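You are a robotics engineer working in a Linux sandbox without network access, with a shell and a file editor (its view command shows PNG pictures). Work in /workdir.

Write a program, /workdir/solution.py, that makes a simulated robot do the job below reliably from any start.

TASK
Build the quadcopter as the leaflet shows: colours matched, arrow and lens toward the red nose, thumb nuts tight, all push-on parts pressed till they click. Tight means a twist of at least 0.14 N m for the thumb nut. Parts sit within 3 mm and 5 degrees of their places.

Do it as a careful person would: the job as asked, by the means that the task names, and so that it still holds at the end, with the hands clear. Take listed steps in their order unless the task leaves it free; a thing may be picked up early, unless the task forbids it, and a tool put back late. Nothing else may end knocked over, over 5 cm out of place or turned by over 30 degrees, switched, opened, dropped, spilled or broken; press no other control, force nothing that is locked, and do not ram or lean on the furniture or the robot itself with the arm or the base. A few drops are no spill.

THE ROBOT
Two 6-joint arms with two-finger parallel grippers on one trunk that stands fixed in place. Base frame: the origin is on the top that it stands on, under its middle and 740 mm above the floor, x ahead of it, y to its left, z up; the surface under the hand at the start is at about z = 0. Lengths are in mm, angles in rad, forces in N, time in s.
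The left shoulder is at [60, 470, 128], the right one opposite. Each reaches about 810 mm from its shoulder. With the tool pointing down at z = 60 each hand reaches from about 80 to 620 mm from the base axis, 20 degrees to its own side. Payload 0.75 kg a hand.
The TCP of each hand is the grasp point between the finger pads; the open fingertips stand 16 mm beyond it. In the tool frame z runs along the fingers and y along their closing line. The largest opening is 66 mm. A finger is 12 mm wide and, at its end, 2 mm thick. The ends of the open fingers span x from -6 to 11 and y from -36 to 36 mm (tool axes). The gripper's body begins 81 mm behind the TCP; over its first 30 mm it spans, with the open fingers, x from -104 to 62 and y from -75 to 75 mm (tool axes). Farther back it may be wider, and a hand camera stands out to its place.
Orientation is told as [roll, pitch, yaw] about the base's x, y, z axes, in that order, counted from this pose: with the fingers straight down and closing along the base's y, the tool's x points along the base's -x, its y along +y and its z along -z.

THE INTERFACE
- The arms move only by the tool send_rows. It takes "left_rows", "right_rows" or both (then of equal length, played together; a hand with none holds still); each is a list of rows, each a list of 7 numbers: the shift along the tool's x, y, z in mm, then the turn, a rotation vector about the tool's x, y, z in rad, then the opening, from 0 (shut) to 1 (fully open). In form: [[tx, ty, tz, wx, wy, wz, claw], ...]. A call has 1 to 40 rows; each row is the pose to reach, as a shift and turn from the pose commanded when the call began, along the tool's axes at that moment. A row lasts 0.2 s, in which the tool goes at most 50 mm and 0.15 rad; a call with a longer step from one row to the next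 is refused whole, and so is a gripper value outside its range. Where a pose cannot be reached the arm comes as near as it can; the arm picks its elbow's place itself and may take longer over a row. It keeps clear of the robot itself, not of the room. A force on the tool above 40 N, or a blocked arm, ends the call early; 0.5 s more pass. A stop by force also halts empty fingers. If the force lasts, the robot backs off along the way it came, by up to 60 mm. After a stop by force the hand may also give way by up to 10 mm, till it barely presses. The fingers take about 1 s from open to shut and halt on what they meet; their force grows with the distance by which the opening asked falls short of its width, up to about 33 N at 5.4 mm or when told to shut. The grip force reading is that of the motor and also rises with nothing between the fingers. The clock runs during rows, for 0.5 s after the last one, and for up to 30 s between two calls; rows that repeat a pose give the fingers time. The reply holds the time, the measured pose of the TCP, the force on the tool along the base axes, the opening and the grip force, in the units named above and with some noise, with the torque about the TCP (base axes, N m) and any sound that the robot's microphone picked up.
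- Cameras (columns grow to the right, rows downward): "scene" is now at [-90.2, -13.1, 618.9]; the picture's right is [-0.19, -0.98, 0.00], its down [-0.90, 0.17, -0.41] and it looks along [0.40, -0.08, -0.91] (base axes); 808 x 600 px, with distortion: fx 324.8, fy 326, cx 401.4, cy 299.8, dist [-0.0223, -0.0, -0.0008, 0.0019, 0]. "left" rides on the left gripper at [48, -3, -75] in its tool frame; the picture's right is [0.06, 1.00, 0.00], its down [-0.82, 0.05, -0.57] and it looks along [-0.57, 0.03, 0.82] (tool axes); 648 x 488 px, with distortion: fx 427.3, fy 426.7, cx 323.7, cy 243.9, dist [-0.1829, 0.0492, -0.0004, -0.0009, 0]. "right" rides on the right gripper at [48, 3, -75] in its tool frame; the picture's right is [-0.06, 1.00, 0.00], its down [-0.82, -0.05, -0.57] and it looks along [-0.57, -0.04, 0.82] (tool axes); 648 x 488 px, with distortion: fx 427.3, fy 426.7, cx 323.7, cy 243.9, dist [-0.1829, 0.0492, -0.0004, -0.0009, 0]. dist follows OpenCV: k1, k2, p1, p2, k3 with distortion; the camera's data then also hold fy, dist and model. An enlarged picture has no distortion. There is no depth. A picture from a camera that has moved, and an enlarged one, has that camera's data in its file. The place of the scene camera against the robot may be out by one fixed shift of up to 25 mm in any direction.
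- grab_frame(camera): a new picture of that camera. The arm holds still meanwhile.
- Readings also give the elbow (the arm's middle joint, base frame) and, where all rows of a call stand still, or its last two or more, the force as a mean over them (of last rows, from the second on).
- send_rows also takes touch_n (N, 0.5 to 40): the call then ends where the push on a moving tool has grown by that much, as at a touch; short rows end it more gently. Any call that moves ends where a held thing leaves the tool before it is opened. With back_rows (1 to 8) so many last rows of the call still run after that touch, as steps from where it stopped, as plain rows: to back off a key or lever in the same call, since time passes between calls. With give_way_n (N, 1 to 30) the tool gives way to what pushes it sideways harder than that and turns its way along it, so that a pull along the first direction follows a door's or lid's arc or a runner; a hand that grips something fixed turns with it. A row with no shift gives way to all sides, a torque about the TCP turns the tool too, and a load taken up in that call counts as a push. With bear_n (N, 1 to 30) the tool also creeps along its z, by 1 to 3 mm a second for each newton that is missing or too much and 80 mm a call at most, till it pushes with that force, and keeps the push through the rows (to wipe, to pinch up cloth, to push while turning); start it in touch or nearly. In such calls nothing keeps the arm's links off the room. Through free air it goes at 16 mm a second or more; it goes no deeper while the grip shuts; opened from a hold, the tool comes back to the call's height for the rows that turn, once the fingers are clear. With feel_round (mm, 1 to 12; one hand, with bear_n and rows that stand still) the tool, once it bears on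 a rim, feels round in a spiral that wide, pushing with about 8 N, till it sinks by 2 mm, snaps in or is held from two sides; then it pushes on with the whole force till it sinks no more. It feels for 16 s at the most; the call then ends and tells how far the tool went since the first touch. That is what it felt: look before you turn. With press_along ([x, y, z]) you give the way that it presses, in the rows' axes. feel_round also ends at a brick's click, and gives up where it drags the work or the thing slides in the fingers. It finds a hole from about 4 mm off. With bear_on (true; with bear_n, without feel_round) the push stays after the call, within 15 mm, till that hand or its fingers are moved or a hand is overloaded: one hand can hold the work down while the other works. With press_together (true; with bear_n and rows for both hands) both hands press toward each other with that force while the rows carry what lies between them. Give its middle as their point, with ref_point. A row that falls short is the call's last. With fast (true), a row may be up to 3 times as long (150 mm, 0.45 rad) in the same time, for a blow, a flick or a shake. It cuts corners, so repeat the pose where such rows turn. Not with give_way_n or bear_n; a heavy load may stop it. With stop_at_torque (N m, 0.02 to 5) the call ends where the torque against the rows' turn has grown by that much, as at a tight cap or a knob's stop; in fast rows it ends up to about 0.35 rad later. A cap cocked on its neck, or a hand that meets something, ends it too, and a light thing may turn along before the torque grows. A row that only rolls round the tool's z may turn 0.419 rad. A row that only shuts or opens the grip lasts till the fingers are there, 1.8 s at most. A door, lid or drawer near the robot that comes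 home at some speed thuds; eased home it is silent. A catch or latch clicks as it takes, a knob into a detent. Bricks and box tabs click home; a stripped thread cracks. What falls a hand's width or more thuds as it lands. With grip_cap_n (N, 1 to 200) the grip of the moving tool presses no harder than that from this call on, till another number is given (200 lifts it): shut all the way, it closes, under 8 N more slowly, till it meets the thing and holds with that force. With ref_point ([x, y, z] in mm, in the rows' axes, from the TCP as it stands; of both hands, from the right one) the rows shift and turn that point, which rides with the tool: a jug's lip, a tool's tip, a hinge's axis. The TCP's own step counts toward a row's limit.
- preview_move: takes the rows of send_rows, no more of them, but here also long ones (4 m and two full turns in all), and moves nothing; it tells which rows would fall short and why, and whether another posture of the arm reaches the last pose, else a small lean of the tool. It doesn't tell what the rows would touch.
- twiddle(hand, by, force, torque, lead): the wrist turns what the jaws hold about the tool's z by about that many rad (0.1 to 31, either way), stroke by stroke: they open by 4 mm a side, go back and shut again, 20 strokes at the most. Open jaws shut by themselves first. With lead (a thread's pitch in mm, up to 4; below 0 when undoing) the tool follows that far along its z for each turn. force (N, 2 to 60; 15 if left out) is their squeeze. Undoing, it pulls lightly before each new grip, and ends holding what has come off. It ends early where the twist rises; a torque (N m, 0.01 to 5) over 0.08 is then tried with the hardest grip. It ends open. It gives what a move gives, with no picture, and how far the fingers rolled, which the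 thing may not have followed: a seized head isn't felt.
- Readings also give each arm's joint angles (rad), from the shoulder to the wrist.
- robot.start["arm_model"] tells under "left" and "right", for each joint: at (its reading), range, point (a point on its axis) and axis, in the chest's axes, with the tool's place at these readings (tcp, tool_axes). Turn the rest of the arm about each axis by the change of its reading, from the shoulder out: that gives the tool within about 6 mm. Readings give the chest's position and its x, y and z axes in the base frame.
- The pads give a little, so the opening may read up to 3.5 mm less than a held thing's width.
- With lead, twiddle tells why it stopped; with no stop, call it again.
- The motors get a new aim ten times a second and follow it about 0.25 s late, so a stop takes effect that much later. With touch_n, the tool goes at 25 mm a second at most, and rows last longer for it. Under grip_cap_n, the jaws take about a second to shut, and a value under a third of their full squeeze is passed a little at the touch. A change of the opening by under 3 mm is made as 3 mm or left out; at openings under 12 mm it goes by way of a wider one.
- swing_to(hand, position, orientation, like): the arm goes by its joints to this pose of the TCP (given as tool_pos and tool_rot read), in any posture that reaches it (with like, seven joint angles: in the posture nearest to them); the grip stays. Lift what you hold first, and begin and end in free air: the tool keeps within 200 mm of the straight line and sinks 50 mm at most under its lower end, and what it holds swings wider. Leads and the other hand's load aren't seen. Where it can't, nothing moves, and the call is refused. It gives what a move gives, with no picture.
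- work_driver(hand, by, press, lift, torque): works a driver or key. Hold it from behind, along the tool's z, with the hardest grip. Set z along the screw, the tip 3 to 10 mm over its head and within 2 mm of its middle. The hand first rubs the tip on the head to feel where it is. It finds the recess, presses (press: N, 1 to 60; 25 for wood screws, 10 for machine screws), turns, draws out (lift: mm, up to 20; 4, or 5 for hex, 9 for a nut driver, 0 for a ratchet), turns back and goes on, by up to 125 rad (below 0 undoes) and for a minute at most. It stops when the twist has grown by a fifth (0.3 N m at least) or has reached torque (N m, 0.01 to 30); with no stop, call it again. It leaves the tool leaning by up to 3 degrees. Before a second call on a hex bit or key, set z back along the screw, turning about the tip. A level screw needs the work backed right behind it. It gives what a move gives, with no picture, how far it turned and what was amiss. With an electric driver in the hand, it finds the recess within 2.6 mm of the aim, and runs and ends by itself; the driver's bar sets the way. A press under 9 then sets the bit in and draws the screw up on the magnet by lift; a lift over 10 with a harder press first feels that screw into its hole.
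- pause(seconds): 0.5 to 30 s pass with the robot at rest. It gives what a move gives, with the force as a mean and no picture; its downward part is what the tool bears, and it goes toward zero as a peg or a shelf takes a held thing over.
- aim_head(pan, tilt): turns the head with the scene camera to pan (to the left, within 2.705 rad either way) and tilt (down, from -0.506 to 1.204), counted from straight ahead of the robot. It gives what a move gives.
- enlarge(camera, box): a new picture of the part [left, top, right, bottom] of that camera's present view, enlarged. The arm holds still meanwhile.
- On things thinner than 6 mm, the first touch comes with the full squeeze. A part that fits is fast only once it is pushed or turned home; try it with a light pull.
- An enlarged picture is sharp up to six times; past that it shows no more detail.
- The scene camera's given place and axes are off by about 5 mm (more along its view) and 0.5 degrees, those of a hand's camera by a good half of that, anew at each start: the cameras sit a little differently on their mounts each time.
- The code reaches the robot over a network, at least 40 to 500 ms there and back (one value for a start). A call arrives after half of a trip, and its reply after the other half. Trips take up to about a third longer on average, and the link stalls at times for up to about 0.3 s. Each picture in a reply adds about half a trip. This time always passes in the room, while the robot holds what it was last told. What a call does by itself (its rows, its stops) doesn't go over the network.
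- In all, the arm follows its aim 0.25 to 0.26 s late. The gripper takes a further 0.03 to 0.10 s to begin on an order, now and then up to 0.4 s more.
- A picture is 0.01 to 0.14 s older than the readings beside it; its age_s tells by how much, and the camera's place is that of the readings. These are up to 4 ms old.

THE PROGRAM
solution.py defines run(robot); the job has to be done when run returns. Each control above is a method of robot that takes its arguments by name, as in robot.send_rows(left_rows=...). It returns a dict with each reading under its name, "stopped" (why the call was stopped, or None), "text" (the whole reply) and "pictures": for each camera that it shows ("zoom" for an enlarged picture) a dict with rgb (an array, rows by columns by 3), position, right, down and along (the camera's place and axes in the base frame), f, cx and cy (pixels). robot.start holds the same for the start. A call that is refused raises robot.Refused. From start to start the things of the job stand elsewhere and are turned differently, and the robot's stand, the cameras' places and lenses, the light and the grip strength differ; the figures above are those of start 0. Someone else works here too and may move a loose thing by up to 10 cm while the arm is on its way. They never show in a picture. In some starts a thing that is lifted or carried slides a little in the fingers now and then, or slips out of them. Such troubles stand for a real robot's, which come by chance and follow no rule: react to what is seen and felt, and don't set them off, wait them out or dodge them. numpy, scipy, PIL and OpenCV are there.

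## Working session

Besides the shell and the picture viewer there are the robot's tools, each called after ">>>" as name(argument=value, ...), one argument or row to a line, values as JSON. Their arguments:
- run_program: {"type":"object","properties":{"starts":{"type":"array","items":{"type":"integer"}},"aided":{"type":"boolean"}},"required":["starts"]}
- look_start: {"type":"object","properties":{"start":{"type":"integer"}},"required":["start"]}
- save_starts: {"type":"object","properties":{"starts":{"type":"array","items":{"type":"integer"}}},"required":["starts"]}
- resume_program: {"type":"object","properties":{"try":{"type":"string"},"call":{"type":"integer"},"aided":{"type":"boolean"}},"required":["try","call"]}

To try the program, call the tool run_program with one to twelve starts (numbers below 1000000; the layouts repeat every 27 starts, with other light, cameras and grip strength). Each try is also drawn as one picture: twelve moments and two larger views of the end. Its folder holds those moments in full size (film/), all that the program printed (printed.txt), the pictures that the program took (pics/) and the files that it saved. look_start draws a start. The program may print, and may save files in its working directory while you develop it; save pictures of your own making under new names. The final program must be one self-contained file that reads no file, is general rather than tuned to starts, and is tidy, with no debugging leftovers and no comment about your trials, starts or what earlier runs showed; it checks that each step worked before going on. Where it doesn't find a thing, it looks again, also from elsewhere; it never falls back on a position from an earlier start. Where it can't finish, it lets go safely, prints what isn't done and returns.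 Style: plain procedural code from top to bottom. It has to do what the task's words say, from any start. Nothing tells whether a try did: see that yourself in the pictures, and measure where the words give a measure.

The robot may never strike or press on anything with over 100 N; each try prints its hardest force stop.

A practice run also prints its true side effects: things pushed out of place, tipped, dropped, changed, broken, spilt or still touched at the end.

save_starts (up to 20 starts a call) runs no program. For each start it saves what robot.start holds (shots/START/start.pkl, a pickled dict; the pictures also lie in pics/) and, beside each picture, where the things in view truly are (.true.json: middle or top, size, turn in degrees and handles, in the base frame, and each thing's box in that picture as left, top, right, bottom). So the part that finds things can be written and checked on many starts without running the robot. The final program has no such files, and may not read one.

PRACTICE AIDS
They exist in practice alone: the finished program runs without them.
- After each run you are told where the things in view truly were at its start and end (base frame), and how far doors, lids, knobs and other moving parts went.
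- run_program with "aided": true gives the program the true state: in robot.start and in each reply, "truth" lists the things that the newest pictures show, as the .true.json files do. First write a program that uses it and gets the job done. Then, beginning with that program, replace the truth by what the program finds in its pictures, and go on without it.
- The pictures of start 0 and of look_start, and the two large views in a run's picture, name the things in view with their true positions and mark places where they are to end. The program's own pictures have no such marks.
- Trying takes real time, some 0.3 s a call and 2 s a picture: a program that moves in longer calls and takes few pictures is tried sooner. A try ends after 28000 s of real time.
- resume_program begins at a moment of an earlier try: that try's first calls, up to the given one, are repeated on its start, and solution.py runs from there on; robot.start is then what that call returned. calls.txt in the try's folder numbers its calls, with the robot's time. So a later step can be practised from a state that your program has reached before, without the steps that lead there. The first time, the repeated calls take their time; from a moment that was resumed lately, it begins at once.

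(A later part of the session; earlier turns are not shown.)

View /tmp/m.png

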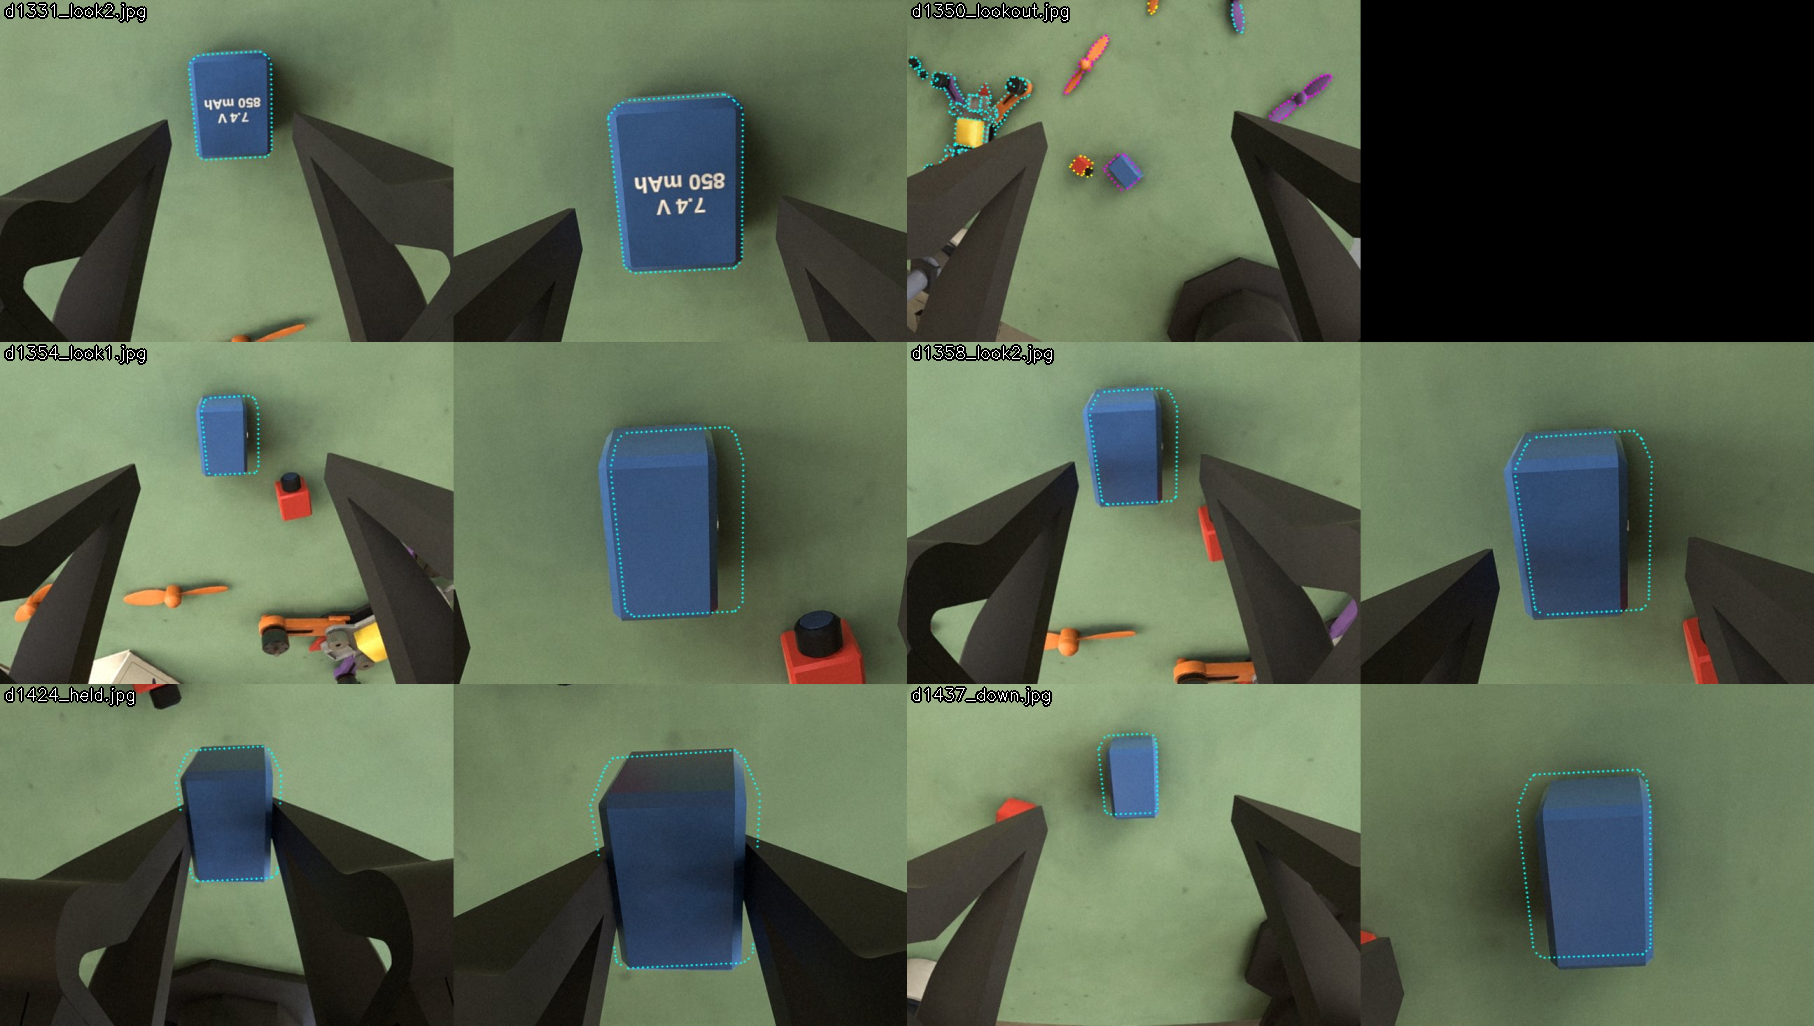

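```bash
cd /workdir/dev; sed -n 260,760p src.py
```

```text
    before, here, after = slope[:, 3:-5], slope[:, 4:-4], slope[:, 5:-3]
    merit = ((here >= before) & (here > after)) * here ** 2 / (here ** 2 + 6.0 ** 2)
    merit = merit * np.maximum(inner[:, 1:-7], inner[:, 2:-6]) * np.maximum(outer[:, 7:-1], outer[:, 6:-2])
    merit *= np.sqrt(here / np.maximum(cv2.dilate(here, np.ones((1, 9))), 1e-6))
    place = offsets[4:-4] + np.clip((after - before) / (2 * (2 * here - before - after) + 1e-6), -0.5, 0.5)
    best = np.argsort(-merit, axis=1)[:, :4]
    return np.take_along_axis(place, best, 1), np.take_along_axis(merit, best, 1)


def edge_slopes(view, pose, points, normals, focal):
    """The outline points' rays, their pixels per mm, and how a nudge of the pose moves them across their edges."""
    seen = apply(view @ pose, points)
    rays, scale = seen[:, :2] / seen[:, 2:], focal / seen[:, 2]
    pull = (np.c_[normals, -(normals * rays).sum(1)] * scale[:, None]) @ view[:3, :3]
    return rays, scale, np.c_[pull, np.cross(points @ pose[:3, :3].T, pull)]


def fit(pics, camera, solids, pose, spread, others=(), reaches=(14, 6, 3), axes=None, prior=None):
    """Moves pose till the solids' outlines lie on the pictures' edges.

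    spread tells how far (mm, rad, along axes) the pose may be from prior. Returns the pose, the share of
    the outline that was found, the number of outline points and the information matrix of the pictures.
    """
    prior = pose if prior is None else prior
    basis = np.kron(np.eye(2), np.eye(3) if axes is None else axes[:3, :3])
    stiffness = basis @ np.diag(1 / np.square(spread)) @ basis.T
    view = inv(camera)
    others = [(group, view @ place) for group, place in others]
    for reach in reaches:
        columns = []
        for pic in pics:
            rim = outline(pic, solids, view @ pose, others, 7.0 if reach > 6 else 4.0)
            if len(rim["rays"]):
                columns.append((rim["points"], rim["rays"], rim["normals"], np.full(len(rim["rays"]), pic["f"]),
                                np.isin(rim["inner"], list(HUES)), *edge_candidates(pic, rim, reach)))
        if sum(len(c[0]) for c in columns) < 8:
            return pose, 0.0, 0, np.zeros((6, 6))
        points, rays, normals, focal, coloured, places, merits = (np.concatenate(c) for c in zip(*columns))
        for width in np.geomspace(reach * 0.7, max(reach * 0.2, 0.8), 5):
            now, scale, slopes = edge_slopes(view, pose, points, normals, focal)
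            misses = places - (((now - rays) * normals).sum(1) * focal)[:, None]
            weights = merits / (1 + misses ** 2 / (width ** 2 + (0.12 * scale[:, None]) ** 2)) ** 2
            best = weights.argmax(1)[:, None]
            miss, found = np.take_along_axis(misses, best, 1)[:, 0], np.take_along_axis(weights, best, 1)[:, 0]
            weight = found / (0.16 + (0.08 * scale) ** 2 + 0.1 * width ** 2) * min(1, 60 / len(points))
            information = slopes.T * weight @ slopes
            pose = nudged(pose, np.linalg.solve(information + stiffness,
                                                slopes.T * weight @ miss + stiffness @ gap(pose, prior)))
    return pose, float(np.average(np.minimum(found * 2, 1), weights=0.2 + coloured)), len(found), information


# ---------------------------------------------------------------- the arms

SHOULDER = dict(left=np.array([60.0, 470.0, 128.0]), right=np.array([60.0, -470.0, 128.0]))
UPPER_ARM, FOREARM, WRIST_TO_TCP = np.array([59.55, 0.0, 300.0]), 300.0, 200.0
FINGERS_DOWN = np.diag([-1.0, 1.0, -1.0, 1.0])
JOINT_AXES = np.array([UP, (0, 1, 0), (0, 1, 0), UP, (0, 1, 0), UP])
JOINT_LOW = np.array([-3.05, -1.81, 0.04, -3.05, -1.83, -3.05])
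JOINT_HIGH = np.array([3.05, 1.22, 3.10, 3.05, 2.19, 3.05])


def links(hand, joints):
    """The frames after each of the six joints, and then the tool's."""
    offsets = (SHOULDER[hand], (0, 0, 0), UPPER_ARM, FOREARM * UP, (0, 0, 0), (0, 0, 0))
    frames = [np.eye(4)]
    for offset, axis, angle in zip(offsets, JOINT_AXES, joints):
        frames.append(frames[-1] @ shift(offset) @ turn(axis * angle))
    return frames[1:] + [frames[-1] @ shift(0, 0, WRIST_TO_TCP)]


def jacobian(hand, joints):
    frames = links(hand, joints)
    axes = np.array([frame[:3, :3] @ axis for frame, axis in zip(frames, JOINT_AXES)])
    return np.c_[np.cross(axes, [frames[6][:3, 3] - frame[:3, 3] for frame in frames[:6]]), axes].T


def joints_for(hand, tool):
    """The joint angles (elbow up) that put the tool there; the arm stretched out if it is too far."""
    x, y, z = tool[:3, 3] - WRIST_TO_TCP * tool[:3, 2] - SHOULDER[hand]
    upper, span = norm(UPPER_ARM), norm((x, y, z))
    bend = np.arccos(np.clip((span ** 2 - upper ** 2 - FOREARM ** 2) / (2 * upper * FOREARM), -1, 1))
    lean = np.arctan2(np.hypot(x, y), z) - np.arctan2(FOREARM * np.sin(bend), upper + FOREARM * np.cos(bend))
    waist, crank = np.arctan2(y, x), np.arctan2(UPPER_ARM[0], UPPER_ARM[2])
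    w = (turn(0, 0, waist) @ turn(0, lean + bend, 0)).T @ tool
    return np.array([waist, lean - crank, bend + crank, np.arctan2(w[1, 2], w[0, 2]),
                     np.arccos(np.clip(w[2, 2], -1, 1)), np.arctan2(w[2, 1], -w[2, 0])])


def lever(offset):
    """Carries a small shift and turn over to a point at this offset."""
    matrix = np.eye(6)
    matrix[:3, 3:] = np.cross(offset, np.eye(3))
    return matrix


def weight_levers(hand, joints):
    """The levers (in 100 mm) by which the hand's weight turns each joint."""
    return -(lever(-120 * links(hand, joints)[6][:3, 2]) @ jacobian(hand, joints))[2] / 100


# ---------------------------------------------------------------- the parts

STUD_CIRCLE, MOTOR_REACH, DECK_TOP = 48.0, 62.0, 21.0
CORNERS = [turn(0, 0, PI / 4 + k * PI / 2) for k in range(4)]
TRAYS = dict(controller=0.0, canopy=0.0, battery=-50.0, camera=47.0, antenna=-85.0)
CORNER_COLOURS = ("purple", "orange", "purple", "orange")
FINGER = [(9.25, -0.06, 15.75), (9.25, 1.49, 15.75), (-0.78, -0.06, 15.75), (-0.78, 1.49, 15.75),
          (19.5, 5.7, -40.8), (19.5, 29.7, -40.8), (-28.7, 7.75, -60.8), (-28.7, 60, -60.8)]


def lobe(x0, x1, r, z0, z1):
    angles = np.arange(4) * PI / 6
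    return slab([(x0, r), *zip(x1 + r * np.cos(angles), r * np.sin(angles))], z0, z1)


def rounded(x0, x1, y, corner, z0, z1):
    return slab([(x + side * corner * a, y - corner * b) for x, side in ((x0, 1), (x1, -1))
                 for a, b in ((0, 1), (0.3, 0.3), (1, 0))], z0, z1)


def fingers(opening, colour="finger"):
    return [solid([(x, side * (opening / 2 + y), z) for x, y, z in FINGER], colour) for side in (-1, 1)]


def body_shape(_):
    shape = [(slab([(29.8, 14), (14, 29.8), (-29.8, 14), (-14, 29.8)], 2.75, 8), "black"),
             (slab([(30.5, 12.8), (61.9, 12.8), (81.7, 0.01)], 3.5, 7.4), "red"), (drum(15, 0, 2.75), "vague")]
    for corner, colour in zip(CORNERS, CORNER_COLOURS):
        shape += [(apply(corner, points), name) for points, name in (
            (lobe(20, STUD_CIRCLE, 14, 3, 7.6), "black"),
            (block(33, 55, 9.4, 12.45, 8, 12, 0.6), colour), (block(33, 55, -12.45, -9.4, 8, 12, 0.6), colour),
            (lathe([(2.5, 8), (2.5, 27.8), (1.7, 28.8)], STUD_CIRCLE), "steel"))]
    return shape


def arm_shape(colour):
    x = MOTOR_REACH
    return [(block(-10, x, -9.05, 9.05, 0, 9.05, 0.5), colour), (drum(14.2, 0, 9.05, x, 0, 0.5), colour),
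            (drum(4.7, -8, 0, x + 6, 0, 0.5), colour), (drum(11, 9.05, 13.1, x), "vague"),
            (drum(12.95, 13.1, 28.2, x, 0, 1.05), "black"), (lathe([(2.5, 28.2), (2.5, 34.5), (1.5, 36.2)], x), "steel"),
            (drum(3.08, 9.05, 9.07), "hole"), (block(20, x - 11, -2.6, 2.6, 9.05, 10.2), "vague")]


def deck_shape(_):
    shape = []
    for z0, z1, colour in ((3.6, 3.85, "grey"), (0, 3.6, "side")):
        shape += [(rounded(-74, 60, 22, 6, z0, z1), colour), (block(-22, 22, -28, 28, z0, z1), colour),
                  (lobe(50, 85, 10, z0, z1) * (-1, 1, 1), colour)]
        shape += [(apply(corner, lobe(20, STUD_CIRCLE, 10, z0, z1)), colour) for corner in CORNERS]
    shape += [(apply(corner, drum(3.12, 3.85, 4, STUD_CIRCLE)), "hole") for corner in CORNERS]
    for kind, length, width, top in (("controller", 17.9, 17.9, 8), ("camera", 12.9, 12.9, 8), ("battery", 22.9, 17.9, 14)):
        for k, (out, half) in enumerate([(length, width - 2.5), (width, length)] * 2):
            wall = shift(TRAYS[kind]) @ turn(0, 0, k * PI / 2)
            shape += [(apply(wall, block(out - 1.5, out, -half, half, 3.85, top - 0.05)), "side"),
                      (apply(wall, block(out - 1.5, out, -half, half, top - 0.05, top)), "top")]
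    return shape + [(lathe([(2.5, 3.85), (2.5, 10.6), (1.3, 12.4)], TRAYS["antenna"]), "yellow")]


def nut_shape(_):
    return [(drum(7, 0.04, 2.98), "side"), (drum(9.75, 3, 13), "steel"), (drum(9.63, 13, 13.02), "top"),
            (drum(2.9, 13.02, 13.04), "hole"), (drum(9.63, 2.98, 3), "top"), (drum(6.8, 0.02, 0.04), "boss"),
            (drum(2.9, 0, 0.02), "hole")]


def controller_shape(_):
    return [(block(-15, 15, -15, 15, 0, 8.8, 1), "black"), (block(-15, 15, -15, 15, 8.8, 13.2, 0.5), "green"),
            (slab([(12, 0.01), (2, 8.1)], 13.2, 13.3), "white"), (slab([(-8, 3), (2, 3)], 13.2, 13.3), "white")]


def canopy_shape(_):
    return [(np.vstack([rounded(-half, half, half, 3, z0, z1)
                        for half, z0, z1 in ((21, 0, 15.5), (17.6, 21, 21), (10.25, 24.2, 24.2))]), "yellow")]


def battery_shape(_):
    return [(block(-20, 20, -15, 15, 0, 26, 2), "blue")]


def camera_shape(_):
    lens = lathe([(6.4, 10), (6.4, 17.7), (4.8, 19.2)])
    return [(block(-10, 10, -10, 10, 0, 22, 1.2), "red"), (apply(shift(0, 0, 14) @ turn(0, PI / 2, 0), lens), "black")]


def antenna_shape(_):
    return [(drum(7.93, 0, 8.9, bevel=0.5), "black"), (drum(7.93, 8.9, 15.9, bevel=1.2), "black"),
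            (drum(2.1, 15.9, 36.3), "black"), (drum(6.83, 36.3, 46, bevel=1.1), "black")]


def propeller_shape(colour):
    twist = turn(0.36 if colour == "orange" else -0.36, 0, 0)
    blade = apply(shift(0, 0, 5.6) @ twist, slab([(6, 1.85), (14, 6.45), (27, 7.9), (41, 6.25), (50, 2.5)], -0.5, 0.5))
    hub = lathe([(7.45, 0), (7.45, 10.85), (6.9, 14.3), (4.75, 16.9), (0.5, 17.75)])
    return [(hub, colour), (blade, colour), (blade * (-1, -1, 1), colour)]


SHAPES = dict(body=body_shape, arm=arm_shape, deck=deck_shape, nut=nut_shape, controller=controller_shape,
              canopy=canopy_shape, battery=battery_shape, camera=camera_shape, antenna=antenna_shape,
              propeller=propeller_shape)
# kind, the colour that it is looked for by, how many there are
KIT = [("body", "red", 1), ("arm", "orange", 2), ("arm", "purple", 2), ("deck", "grey", 1), ("nut", "top", 4),
       ("controller", "green", 1), ("canopy", "yellow", 1), ("battery", "blue", 1), ("camera", "red", 1),
       ("antenna", "black", 1), ("propeller", "orange", 2), ("propeller", "purple", 2)]
# the turn about its z after which a part looks the same, where that is not a full one
SYMMETRY = dict(nut=0, antenna=0, canopy=PI / 2, battery=PI, propeller=PI)
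# the directions in a part's frame that may point down as it rests on the table: as laid out, and after a fall
LAID_OUT = dict(arm=[(-0.1, 0, -1)], antenna=[(0, 0, -1), (1, 0, 0.035)])
TIPPED = dict(arm=[(x, side * y, z) for x, y, z in ((-0.07, 1, 0.07), (-0.04, 0.64, -0.77), (-0.25, 0.56, 0.79))
                   for side in (1, -1)],
              nut=[(1, 0, 0), (0, 0, 1)], propeller=[(0, 1, 0.08)],
              camera=[(-1, 0, 0), (0, 1, 0), (0, -1, 0), (0, 0, 1), (0.65, 0, -0.76)])


def resting(solids, down):
    """The pose of a part that lies on the table with this direction down and its middle over the origin."""
    x, y, z = unit(np.array(down, float))
    tilt = turn(np.arccos(-z) * unit(np.array([-y, x + 1e-6, 0])))
    points = apply(tilt, np.vstack([s["points"] for s in solids]))
    return shift(-(points.min(0) + points.max(0)) * (0.5, 0.5, 0) - UP * points[:, 2].min()) @ tilt


def name_of(part):
    return (part["colour"] + " ") * (part["kind"] in ("arm", "propeller")) + part["kind"]


def middle_of(part):
    return apply(part["pose"], part["middle"])


def top_of(part):
    return max(s["points"][:, 2].max() for s in part["solids"])


def bulk(solids):
    points = np.vstack([s["points"] for s in solids])
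    middle = (points.min(0) + points.max(0)) / 2
    return dict(solids=solids, middle=middle, radius=norm(points - middle, axis=1).max())


def new_part(kind, colour):
    solids = [solid(points, name) for points, name in SHAPES[kind](colour)]
    rests = [resting(solids, down) for down in LAID_OUT.get(kind, [-UP])]
    return dict(kind=kind, colour=colour, rests=rests, rest=rests[-1], place="table", pose=None, merit=0.0, failed=[],
                last=np.array([250.0, 0, 0]), sought=False, **bulk(solids))


# ---------------------------------------------------------------- searching a picture

def silhouette(things, lens, size):
    """Paints solids, given by their corners and their rank; gives the running number of the solid at each pixel, or -1."""
    canvas = np.full(size, -1, np.int16)
    for number, (points, _) in sorted(enumerate(things), key=lambda thing: thing[1][1]):
        cv2.fillConvexPoly(canvas, cv2.convexHull(np.round(lens(points) * 16).astype(np.int32)), number, cv2.LINE_8, 4)
    return canvas


def hidden_pixels(pic, things):
    """Where in the picture the things, given in the camera's frame, block the view."""
    mask = np.zeros(pic["rgb"].shape[:2], np.float32)
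    rows, cols = np.mgrid[0:mask.shape[0]:4, 0:mask.shape[1]:4]
    hit = first_hits(things, to_rays(pic, np.c_[cols.ravel(), rows.ravel()]))[1] >= 0
    mask[::4, ::4] = hit.reshape(rows.shape)
    return cv2.dilate(mask, np.ones((11, 11)))


def colour_maps(rgb, colours):
    """For each colour, how well the pixels agree with it, from -1 to 1."""
    mat, dark = likeness(rgb, "mat"), likeness(rgb, "black")
    plain = dict(black=dark * (1 - mat), hole=dark, vague=0.5 + 0 * mat, side=0.7 - 0.4 * mat, steel=0.7 - 0.4 * mat)
    return {c: 2 * (plain[c] if c in plain else likeness(rgb, c) if c in HUES else 1 - mat).astype(np.float32) - 1
            for c in colours}


def scan(shot, part, poses, reach):
    """Tries the poses, each shifted by up to reach mm; gives (score, pose) pairs, the best first."""
    pic, camera = shot["pics"][0], shot["camera"]
    centres = np.array([apply(pose, part["middle"]) for pose in poses])
    centre = centres.mean(0)
    along = unit(centre - camera[:3, 3])
    right = unit(np.cross(camera[:3, 1], along))
    view = shift(camera[:3, 3])
    view[:3, :3] = np.c_[right, np.cross(along, right), along]
    distance = norm(centre - camera[:3, 3])
    grain = max(part["radius"] / 22, 0.7 * distance / pic["f"])
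    half = int((1.15 * part["radius"] + norm(centres - centre, axis=1).max()) / grain) + 4
    slack = int(reach / grain) + 1
    rows, cols = np.mgrid[-half - slack:half + slack + 1, -half - slack:half + slack + 1] * grain
    rays = np.dstack([cols, rows, distance + 0 * rows]) @ (camera[:3, :3].T @ view[:3, :3]).T
    rays = np.clip(rays[..., :2] / np.maximum(rays[..., 2:], 1), -1.3, 1.3)
    pixels = to_pixels(pic, rays).astype(np.float32)
    rgb = cv2.remap(pic["rgb"], pixels, None, cv2.INTER_LINEAR) * pic["gain"]
    known = 1 - cv2.remap(shot["hidden"], pixels, None, cv2.INTER_LINEAR, borderValue=1)
    colours = [s["colour"] for s in part["solids"]]
    maps = {c: m * known for c, m in colour_maps(rgb, {*colours, *ON_ITS_SIDE.values(), "mat"}).items()}
    to_view, results = inv(view), []

    def lens(points):
        seen = apply(to_view, points)
        return seen[:, :2] / seen[:, 2:] * distance / grain + half

    for pose in poses:
        placed, on_its_side = [apply(pose, s["points"]) for s in part["solids"]], abs(pose[2, 2]) < 0.5
        canvas = silhouette([(p, -p.mean(0) @ along if on_its_side else p[:, 2].max()) for p in placed], lens, (2 * half + 1,) * 2)
        inside = (canvas >= 0).astype(np.float32)
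        names = [ON_ITS_SIDE.get(c, c) for c in colours] if on_its_side else colours
        masks = {c: np.isin(canvas, [i for i, name in enumerate(names) if name == c]).astype(np.float32) for c in set(names)}
        masks["mat"] = cv2.dilate(inside, np.ones((7, 7))) - inside
        weights = {c: np.sqrt(m.sum()) * (c != "vague") for c, m in masks.items()}
        score = sum(cv2.matchTemplate(maps[c], masks[c], cv2.TM_CCORR) / weight
                    for c, weight in weights.items() if weight) / sum(weights.values())
        row, col = np.unravel_index(score.argmax(), score.shape)
        ray = view[:3, :3] @ ((col - slack) * grain, (row - slack) * grain, distance)
        moved = camera[:3, 3] + ray * (centre[2] - camera[2, 3]) / ray[2] - centre
        results.append((float(score.max()), shift(moved) @ pose))
    return sorted(results, key=lambda result: -result[0])


def all_turns(part, spot, rest):
    """The part resting over the spot, turned every way that looks different."""
    period = SYMMETRY.get(part["kind"], 2 * PI) if rest[2, 2] ** 2 > 0.8 else 2 * PI
    return [shift(spot[0], spot[1]) @ turn(0, 0, yaw) @ rest for yaw in np.arange(0, period + 0.01, PI / 12)[:-1 if period else 1]]


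def blobs(shot, colour):
    """Patches of a colour that lie on the mat: their places on the table and their areas."""
    pic, camera = shot["pics"][0], shot["camera"]
    small = cv2.resize(pic["rgb"], None, fx=0.5, fy=0.5, interpolation=cv2.INTER_AREA) * pic["gain"]
    free = shot["hidden"][::2, ::2] == 0
    if "mat" not in shot:
        shot["mat"] = (likeness(small, "mat") > 0.5) & free
    mask = ((colour_maps(small, [colour])[colour] > 0) & free).astype(np.uint8)
    _, labels, stats, middles = cv2.connectedComponentsWithStats(cv2.morphologyEx(mask, cv2.MORPH_CLOSE, np.ones((3, 3))))
    found = []
    for k in np.flatnonzero(stats[1:, 4] > 5) + 1:
        ray = np.r_[to_rays(pic, middles[k] * 2 + 0.5)[0], 1]
        way = camera[:3, :3] @ ray
        depth = (12 - camera[2, 3]) / min(way[2], -0.01)
        spot, area = camera[:3, 3] + way * depth, stats[k, 4] * (2 * depth / pic["f"]) ** 2
        if -60 < spot[0] < 760 and abs(spot[1]) < 760 and 50 < area < 15000:
            blob = (labels == k).astype(np.uint8)
            around = (cv2.dilate(blob, np.ones((3, 3)), iterations=int(4 * pic["f"] / depth) + 1) > blob) & free
            if shot["mat"][around].sum() > 0.25 * around.sum():
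                found.append((spot, area))
    return found


# the area in mm2 that a part shows of the colour it is looked for by
AREAS = dict(body=(300, 1800), arm=(250, 3000), deck=(1500, 15000), nut=(50, 700), controller=(200, 1600),
             canopy=(500, 4000), battery=(400, 3500), camera=(150, 1400), antenna=(80, 1200), propeller=(200, 2200))


def sightings(shot, part):
    """Everything in the picture that looks like the part: (score, pose) pairs, the best first."""
    low, high = AREAS[part["kind"]]
    found = []
    for spot, area in blobs(shot, part["colour"]):
        if low < area < high:
            anchor = apply(part["rest"], (52, 0, 0)) * (1, 1, 0) if part["kind"] == "body" else np.zeros(3)
            poses = [pose for rest in part["rests"] if rest[2, 2] > -0.5 for pose in all_turns(part, spot, shift(-anchor) @ rest)]
            found.append(scan(shot, part, poses, 0.5 * part["radius"] + 4)[0])
    found.sort(key=lambda result: -result[0])
    return [(score, pose) for k, (score, pose) in enumerate(found)
            if all(norm(apply(pose, part["middle"]) - apply(other, part["middle"])) > 15 for _, other in found[:k])]


# ---------------------------------------------------------------- the map

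# An arm's error terms, with their usual values and spreads: six joint offsets, the sag of four joints,
# the fingers' place on the wrist, the stand's place, and a remainder that holds near one posture only.
ERROR_USUAL = np.r_[0, 0.003, 0, 0, 0, 0, 0, 0.001, 0.02, 0, -0.6, 0, -0.4, 0, 0, 0, 0, 1.3, 0, 0, np.zeros(6)]
ERROR_SPREAD = np.r_[0.012, 0.008, 0.006, 0.035, 0.028, 0.02, 0.001, 0.001, 0.04, 0.005,
                     0.4, 0.3, 1.2, 0.003, 0.003, 5, 2.5, 1.2, 0.003, 0.007, [0.6] * 3, [0.003] * 3]
TERMS = dict(left=np.arange(26), right=np.arange(26, 52))


def tool_reading(w, hand):
    pose = shift(w["reply"][hand + "_tool_pos"])
    pose[:3, :3] = Rotation.from_euler("xyz", w["reply"][hand + "_tool_rot"]).as_matrix()
    return pose @ FINGERS_DOWN


def joint_reading(w, hand):
    return joints_for(hand, tool_reading(w, hand))


def fading(w, hand, joints):
    return np.exp(-norm((joints - w["looked"][hand]) * (1, 1, 1, 1, 1, 0.3)) / 0.7)


def true_tool(w, hand, joints=None):
    """Where the tool truly is when the joints read so."""
    joints = joint_reading(w, hand) if joints is None else joints
    terms = w["error"][TERMS[hand]]
    sag = np.r_[0, terms[6:10] * weight_levers(hand, joints)[1:5], 0]
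    tool = links(hand, joints + terms[:6] + sag)[6] @ nudged(np.eye(4), np.r_[terms[10:15], 0])
    stand = lever(tool[:3, 3] - SHOULDER[hand])[:, :5]
    return nudged(tool, stand @ terms[15:20] + fading(w, hand, joints) * terms[20:])


def error_slopes(hand, joints):
    """How the true tool pose changes with each error term."""
    slopes, tool = jacobian(hand, joints), links(hand, joints)[6]
    return np.c_[slopes, (slopes * weight_levers(hand, joints))[:, 1:5], np.kron(np.eye(2), tool[:3, :3])[:, :5],
                 lever(tool[:3, 3] - SHOULDER[hand])[:, :5], np.eye(6)]


def reading_for(w, hand, tool):
    """What the arm reads when the tool is truly there."""
    reading = tool
    for _ in range(4):
        joints = joints_for(hand, reading)
        reading = tool @ inv(true_tool(w, hand, joints)) @ links(hand, joints)[6]
    return reading


def doubt(w, part, spread):
    """Loosens the map's hold on a part by this spread (mm, rad)."""
    w["cov"][part["slot"], part["slot"]] += np.square(spread)


def put_on_map(w, part, pose, spread=(50, 50, 0.15, 0.003, 0.003, 0.5)):
    """Enters a part as resting on the table about there."""
    part["rest"] = max(part["rests"], key=lambda rest: rest[2, :3] @ pose[2, :3])
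    middle = apply(pose, part["middle"])
    flat = turn(0, 0, yaw_of(pose @ inv(part["rest"]))) @ part["rest"]
    part["pose"] = shift((middle - apply(flat, part["middle"])) * (1, 1, 0)) @ flat
    w["cov"][part["slot"]] = w["cov"][:, part["slot"]] = 0
    doubt(w, part, spread)
    if not is_upright(flat):
        doubt(w, part, [0, 0, 0.5, 0.03, 0.03, 0])


def lying(w, *but):
    """The parts known to lie on the table, the drone among them."""
    return [part for part in w["parts"] if part["pose"] is not None and not any(part is other for other in but)]


def surprise(w, shot, part, seen):
    """A sighting's departure from the map, the slopes of that departure, and its covariance."""
    slopes = np.zeros((6, len(w["cov"])))
    slopes[:, part["slot"]] = np.eye(6)
    slopes[:, TERMS[shot["hand"]]] = (-lever(part["pose"][:3, 3] - shot["tool"][:3, 3])
                                      @ error_slopes(shot["hand"], shot["joints"]))
    return gap(part["pose"], seen), slopes, slopes @ w["cov"] @ slopes.T


def learn(w, shot, part, seen, information):
    """Folds a sighting into the map and the arm's error terms, unless it fits neither."""
    sight = apply(seen, part["middle"]) - shot["camera"][:3, 3]
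    noise = np.diag(np.square([0.1] * 3 + [0.002 + 0.1 / part["radius"]] * 3))
    noise[:3, :3] += np.outer(sight, sight) * (0.002 + 0.1 / part["radius"]) ** 2
    miss, slopes, cov = surprise(w, shot, part, seen)
    weight = np.linalg.solve(np.eye(6) + information @ (noise + cov), information)
    if miss @ weight @ miss > 60:
        return False
    gain = w["cov"] @ slopes.T @ weight / max(1, miss @ weight @ miss / 15)
    step = gain @ miss
    w["cov"] = w["cov"] - gain @ slopes @ w["cov"]
    w["cov"] = (w["cov"] + w["cov"].T) / 2
    w["error"] += step[:len(w["error"])]
    for other in lying(w):
        other["pose"] = nudged(other["pose"], step[other["slot"]])
    shot["tool"] = true_tool(w, shot["hand"], shot["joints"])
    shot["camera"] = shot["tool"] @ w["mount"][shot["hand"]]
    return True


# ---------------------------------------------------------------- looking

def camera_pose(raw):
    pose = shift(raw["position"])
    pose[:3, :3] = Rotation.from_matrix(np.array([raw["right"], raw["down"], raw["along"]]).T).as_matrix()
    return pose


def take_shot(w, hand, zoom_on=None, span=45.0):
    """A picture by the hand's camera and, if a point is given, an enlarged one of the span around it."""
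    joints = joint_reading(w, hand)
    fade, remainder = fading(w, hand, joints), TERMS[hand][20:]
    w["error"][remainder] *= fade
    w["cov"][remainder] *= fade
    w["cov"][:, remainder] *= fade
    w["cov"][remainder, remainder] += (1.02 - fade ** 2) * ERROR_SPREAD[20:] ** 2
    w["looked"][hand] = joints
    tool = true_tool(w, hand)
    pic = picture(w["robot"].grab_frame(camera=hand)["pictures"][hand])
    jaws = fingers(w["reply"][hand + "_opening"])
    shot = dict(hand=hand, joints=joints, tool=tool, camera=tool @ w["mount"][hand], pics=[pic], jaws=jaws)
    back, held = inv(w["mount"][hand]), w["held"][hand]
    shot["hidden"] = hidden_pixels(pic, [(jaws, back)] + ([(held["solids"], back @ held["grip"])] if held else []))
    if zoom_on is not None:
        seen = apply(inv(shot["camera"]), zoom_on)
        size = np.array(pic["rgb"].shape[1::-1])
        half = size * min(0.5, span * pic["f"] / seen[2] / size[1])
        middle = np.clip(to_pixels(pic, seen[:2] / seen[2]), half, size - half)
        box = [int(edge) for edge in (*(middle - half), *(middle + half))]
        shot["pics"].append(dict(picture(w["robot"].enlarge(camera=hand, box=box)["pictures"]["zoom"]), gain=pic["gain"]))
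    return shot


def in_the_way(w, shot, part, pose):
    """The things that may hide the part at this pose or stand behind it, as (solids, pose) pairs."""
```

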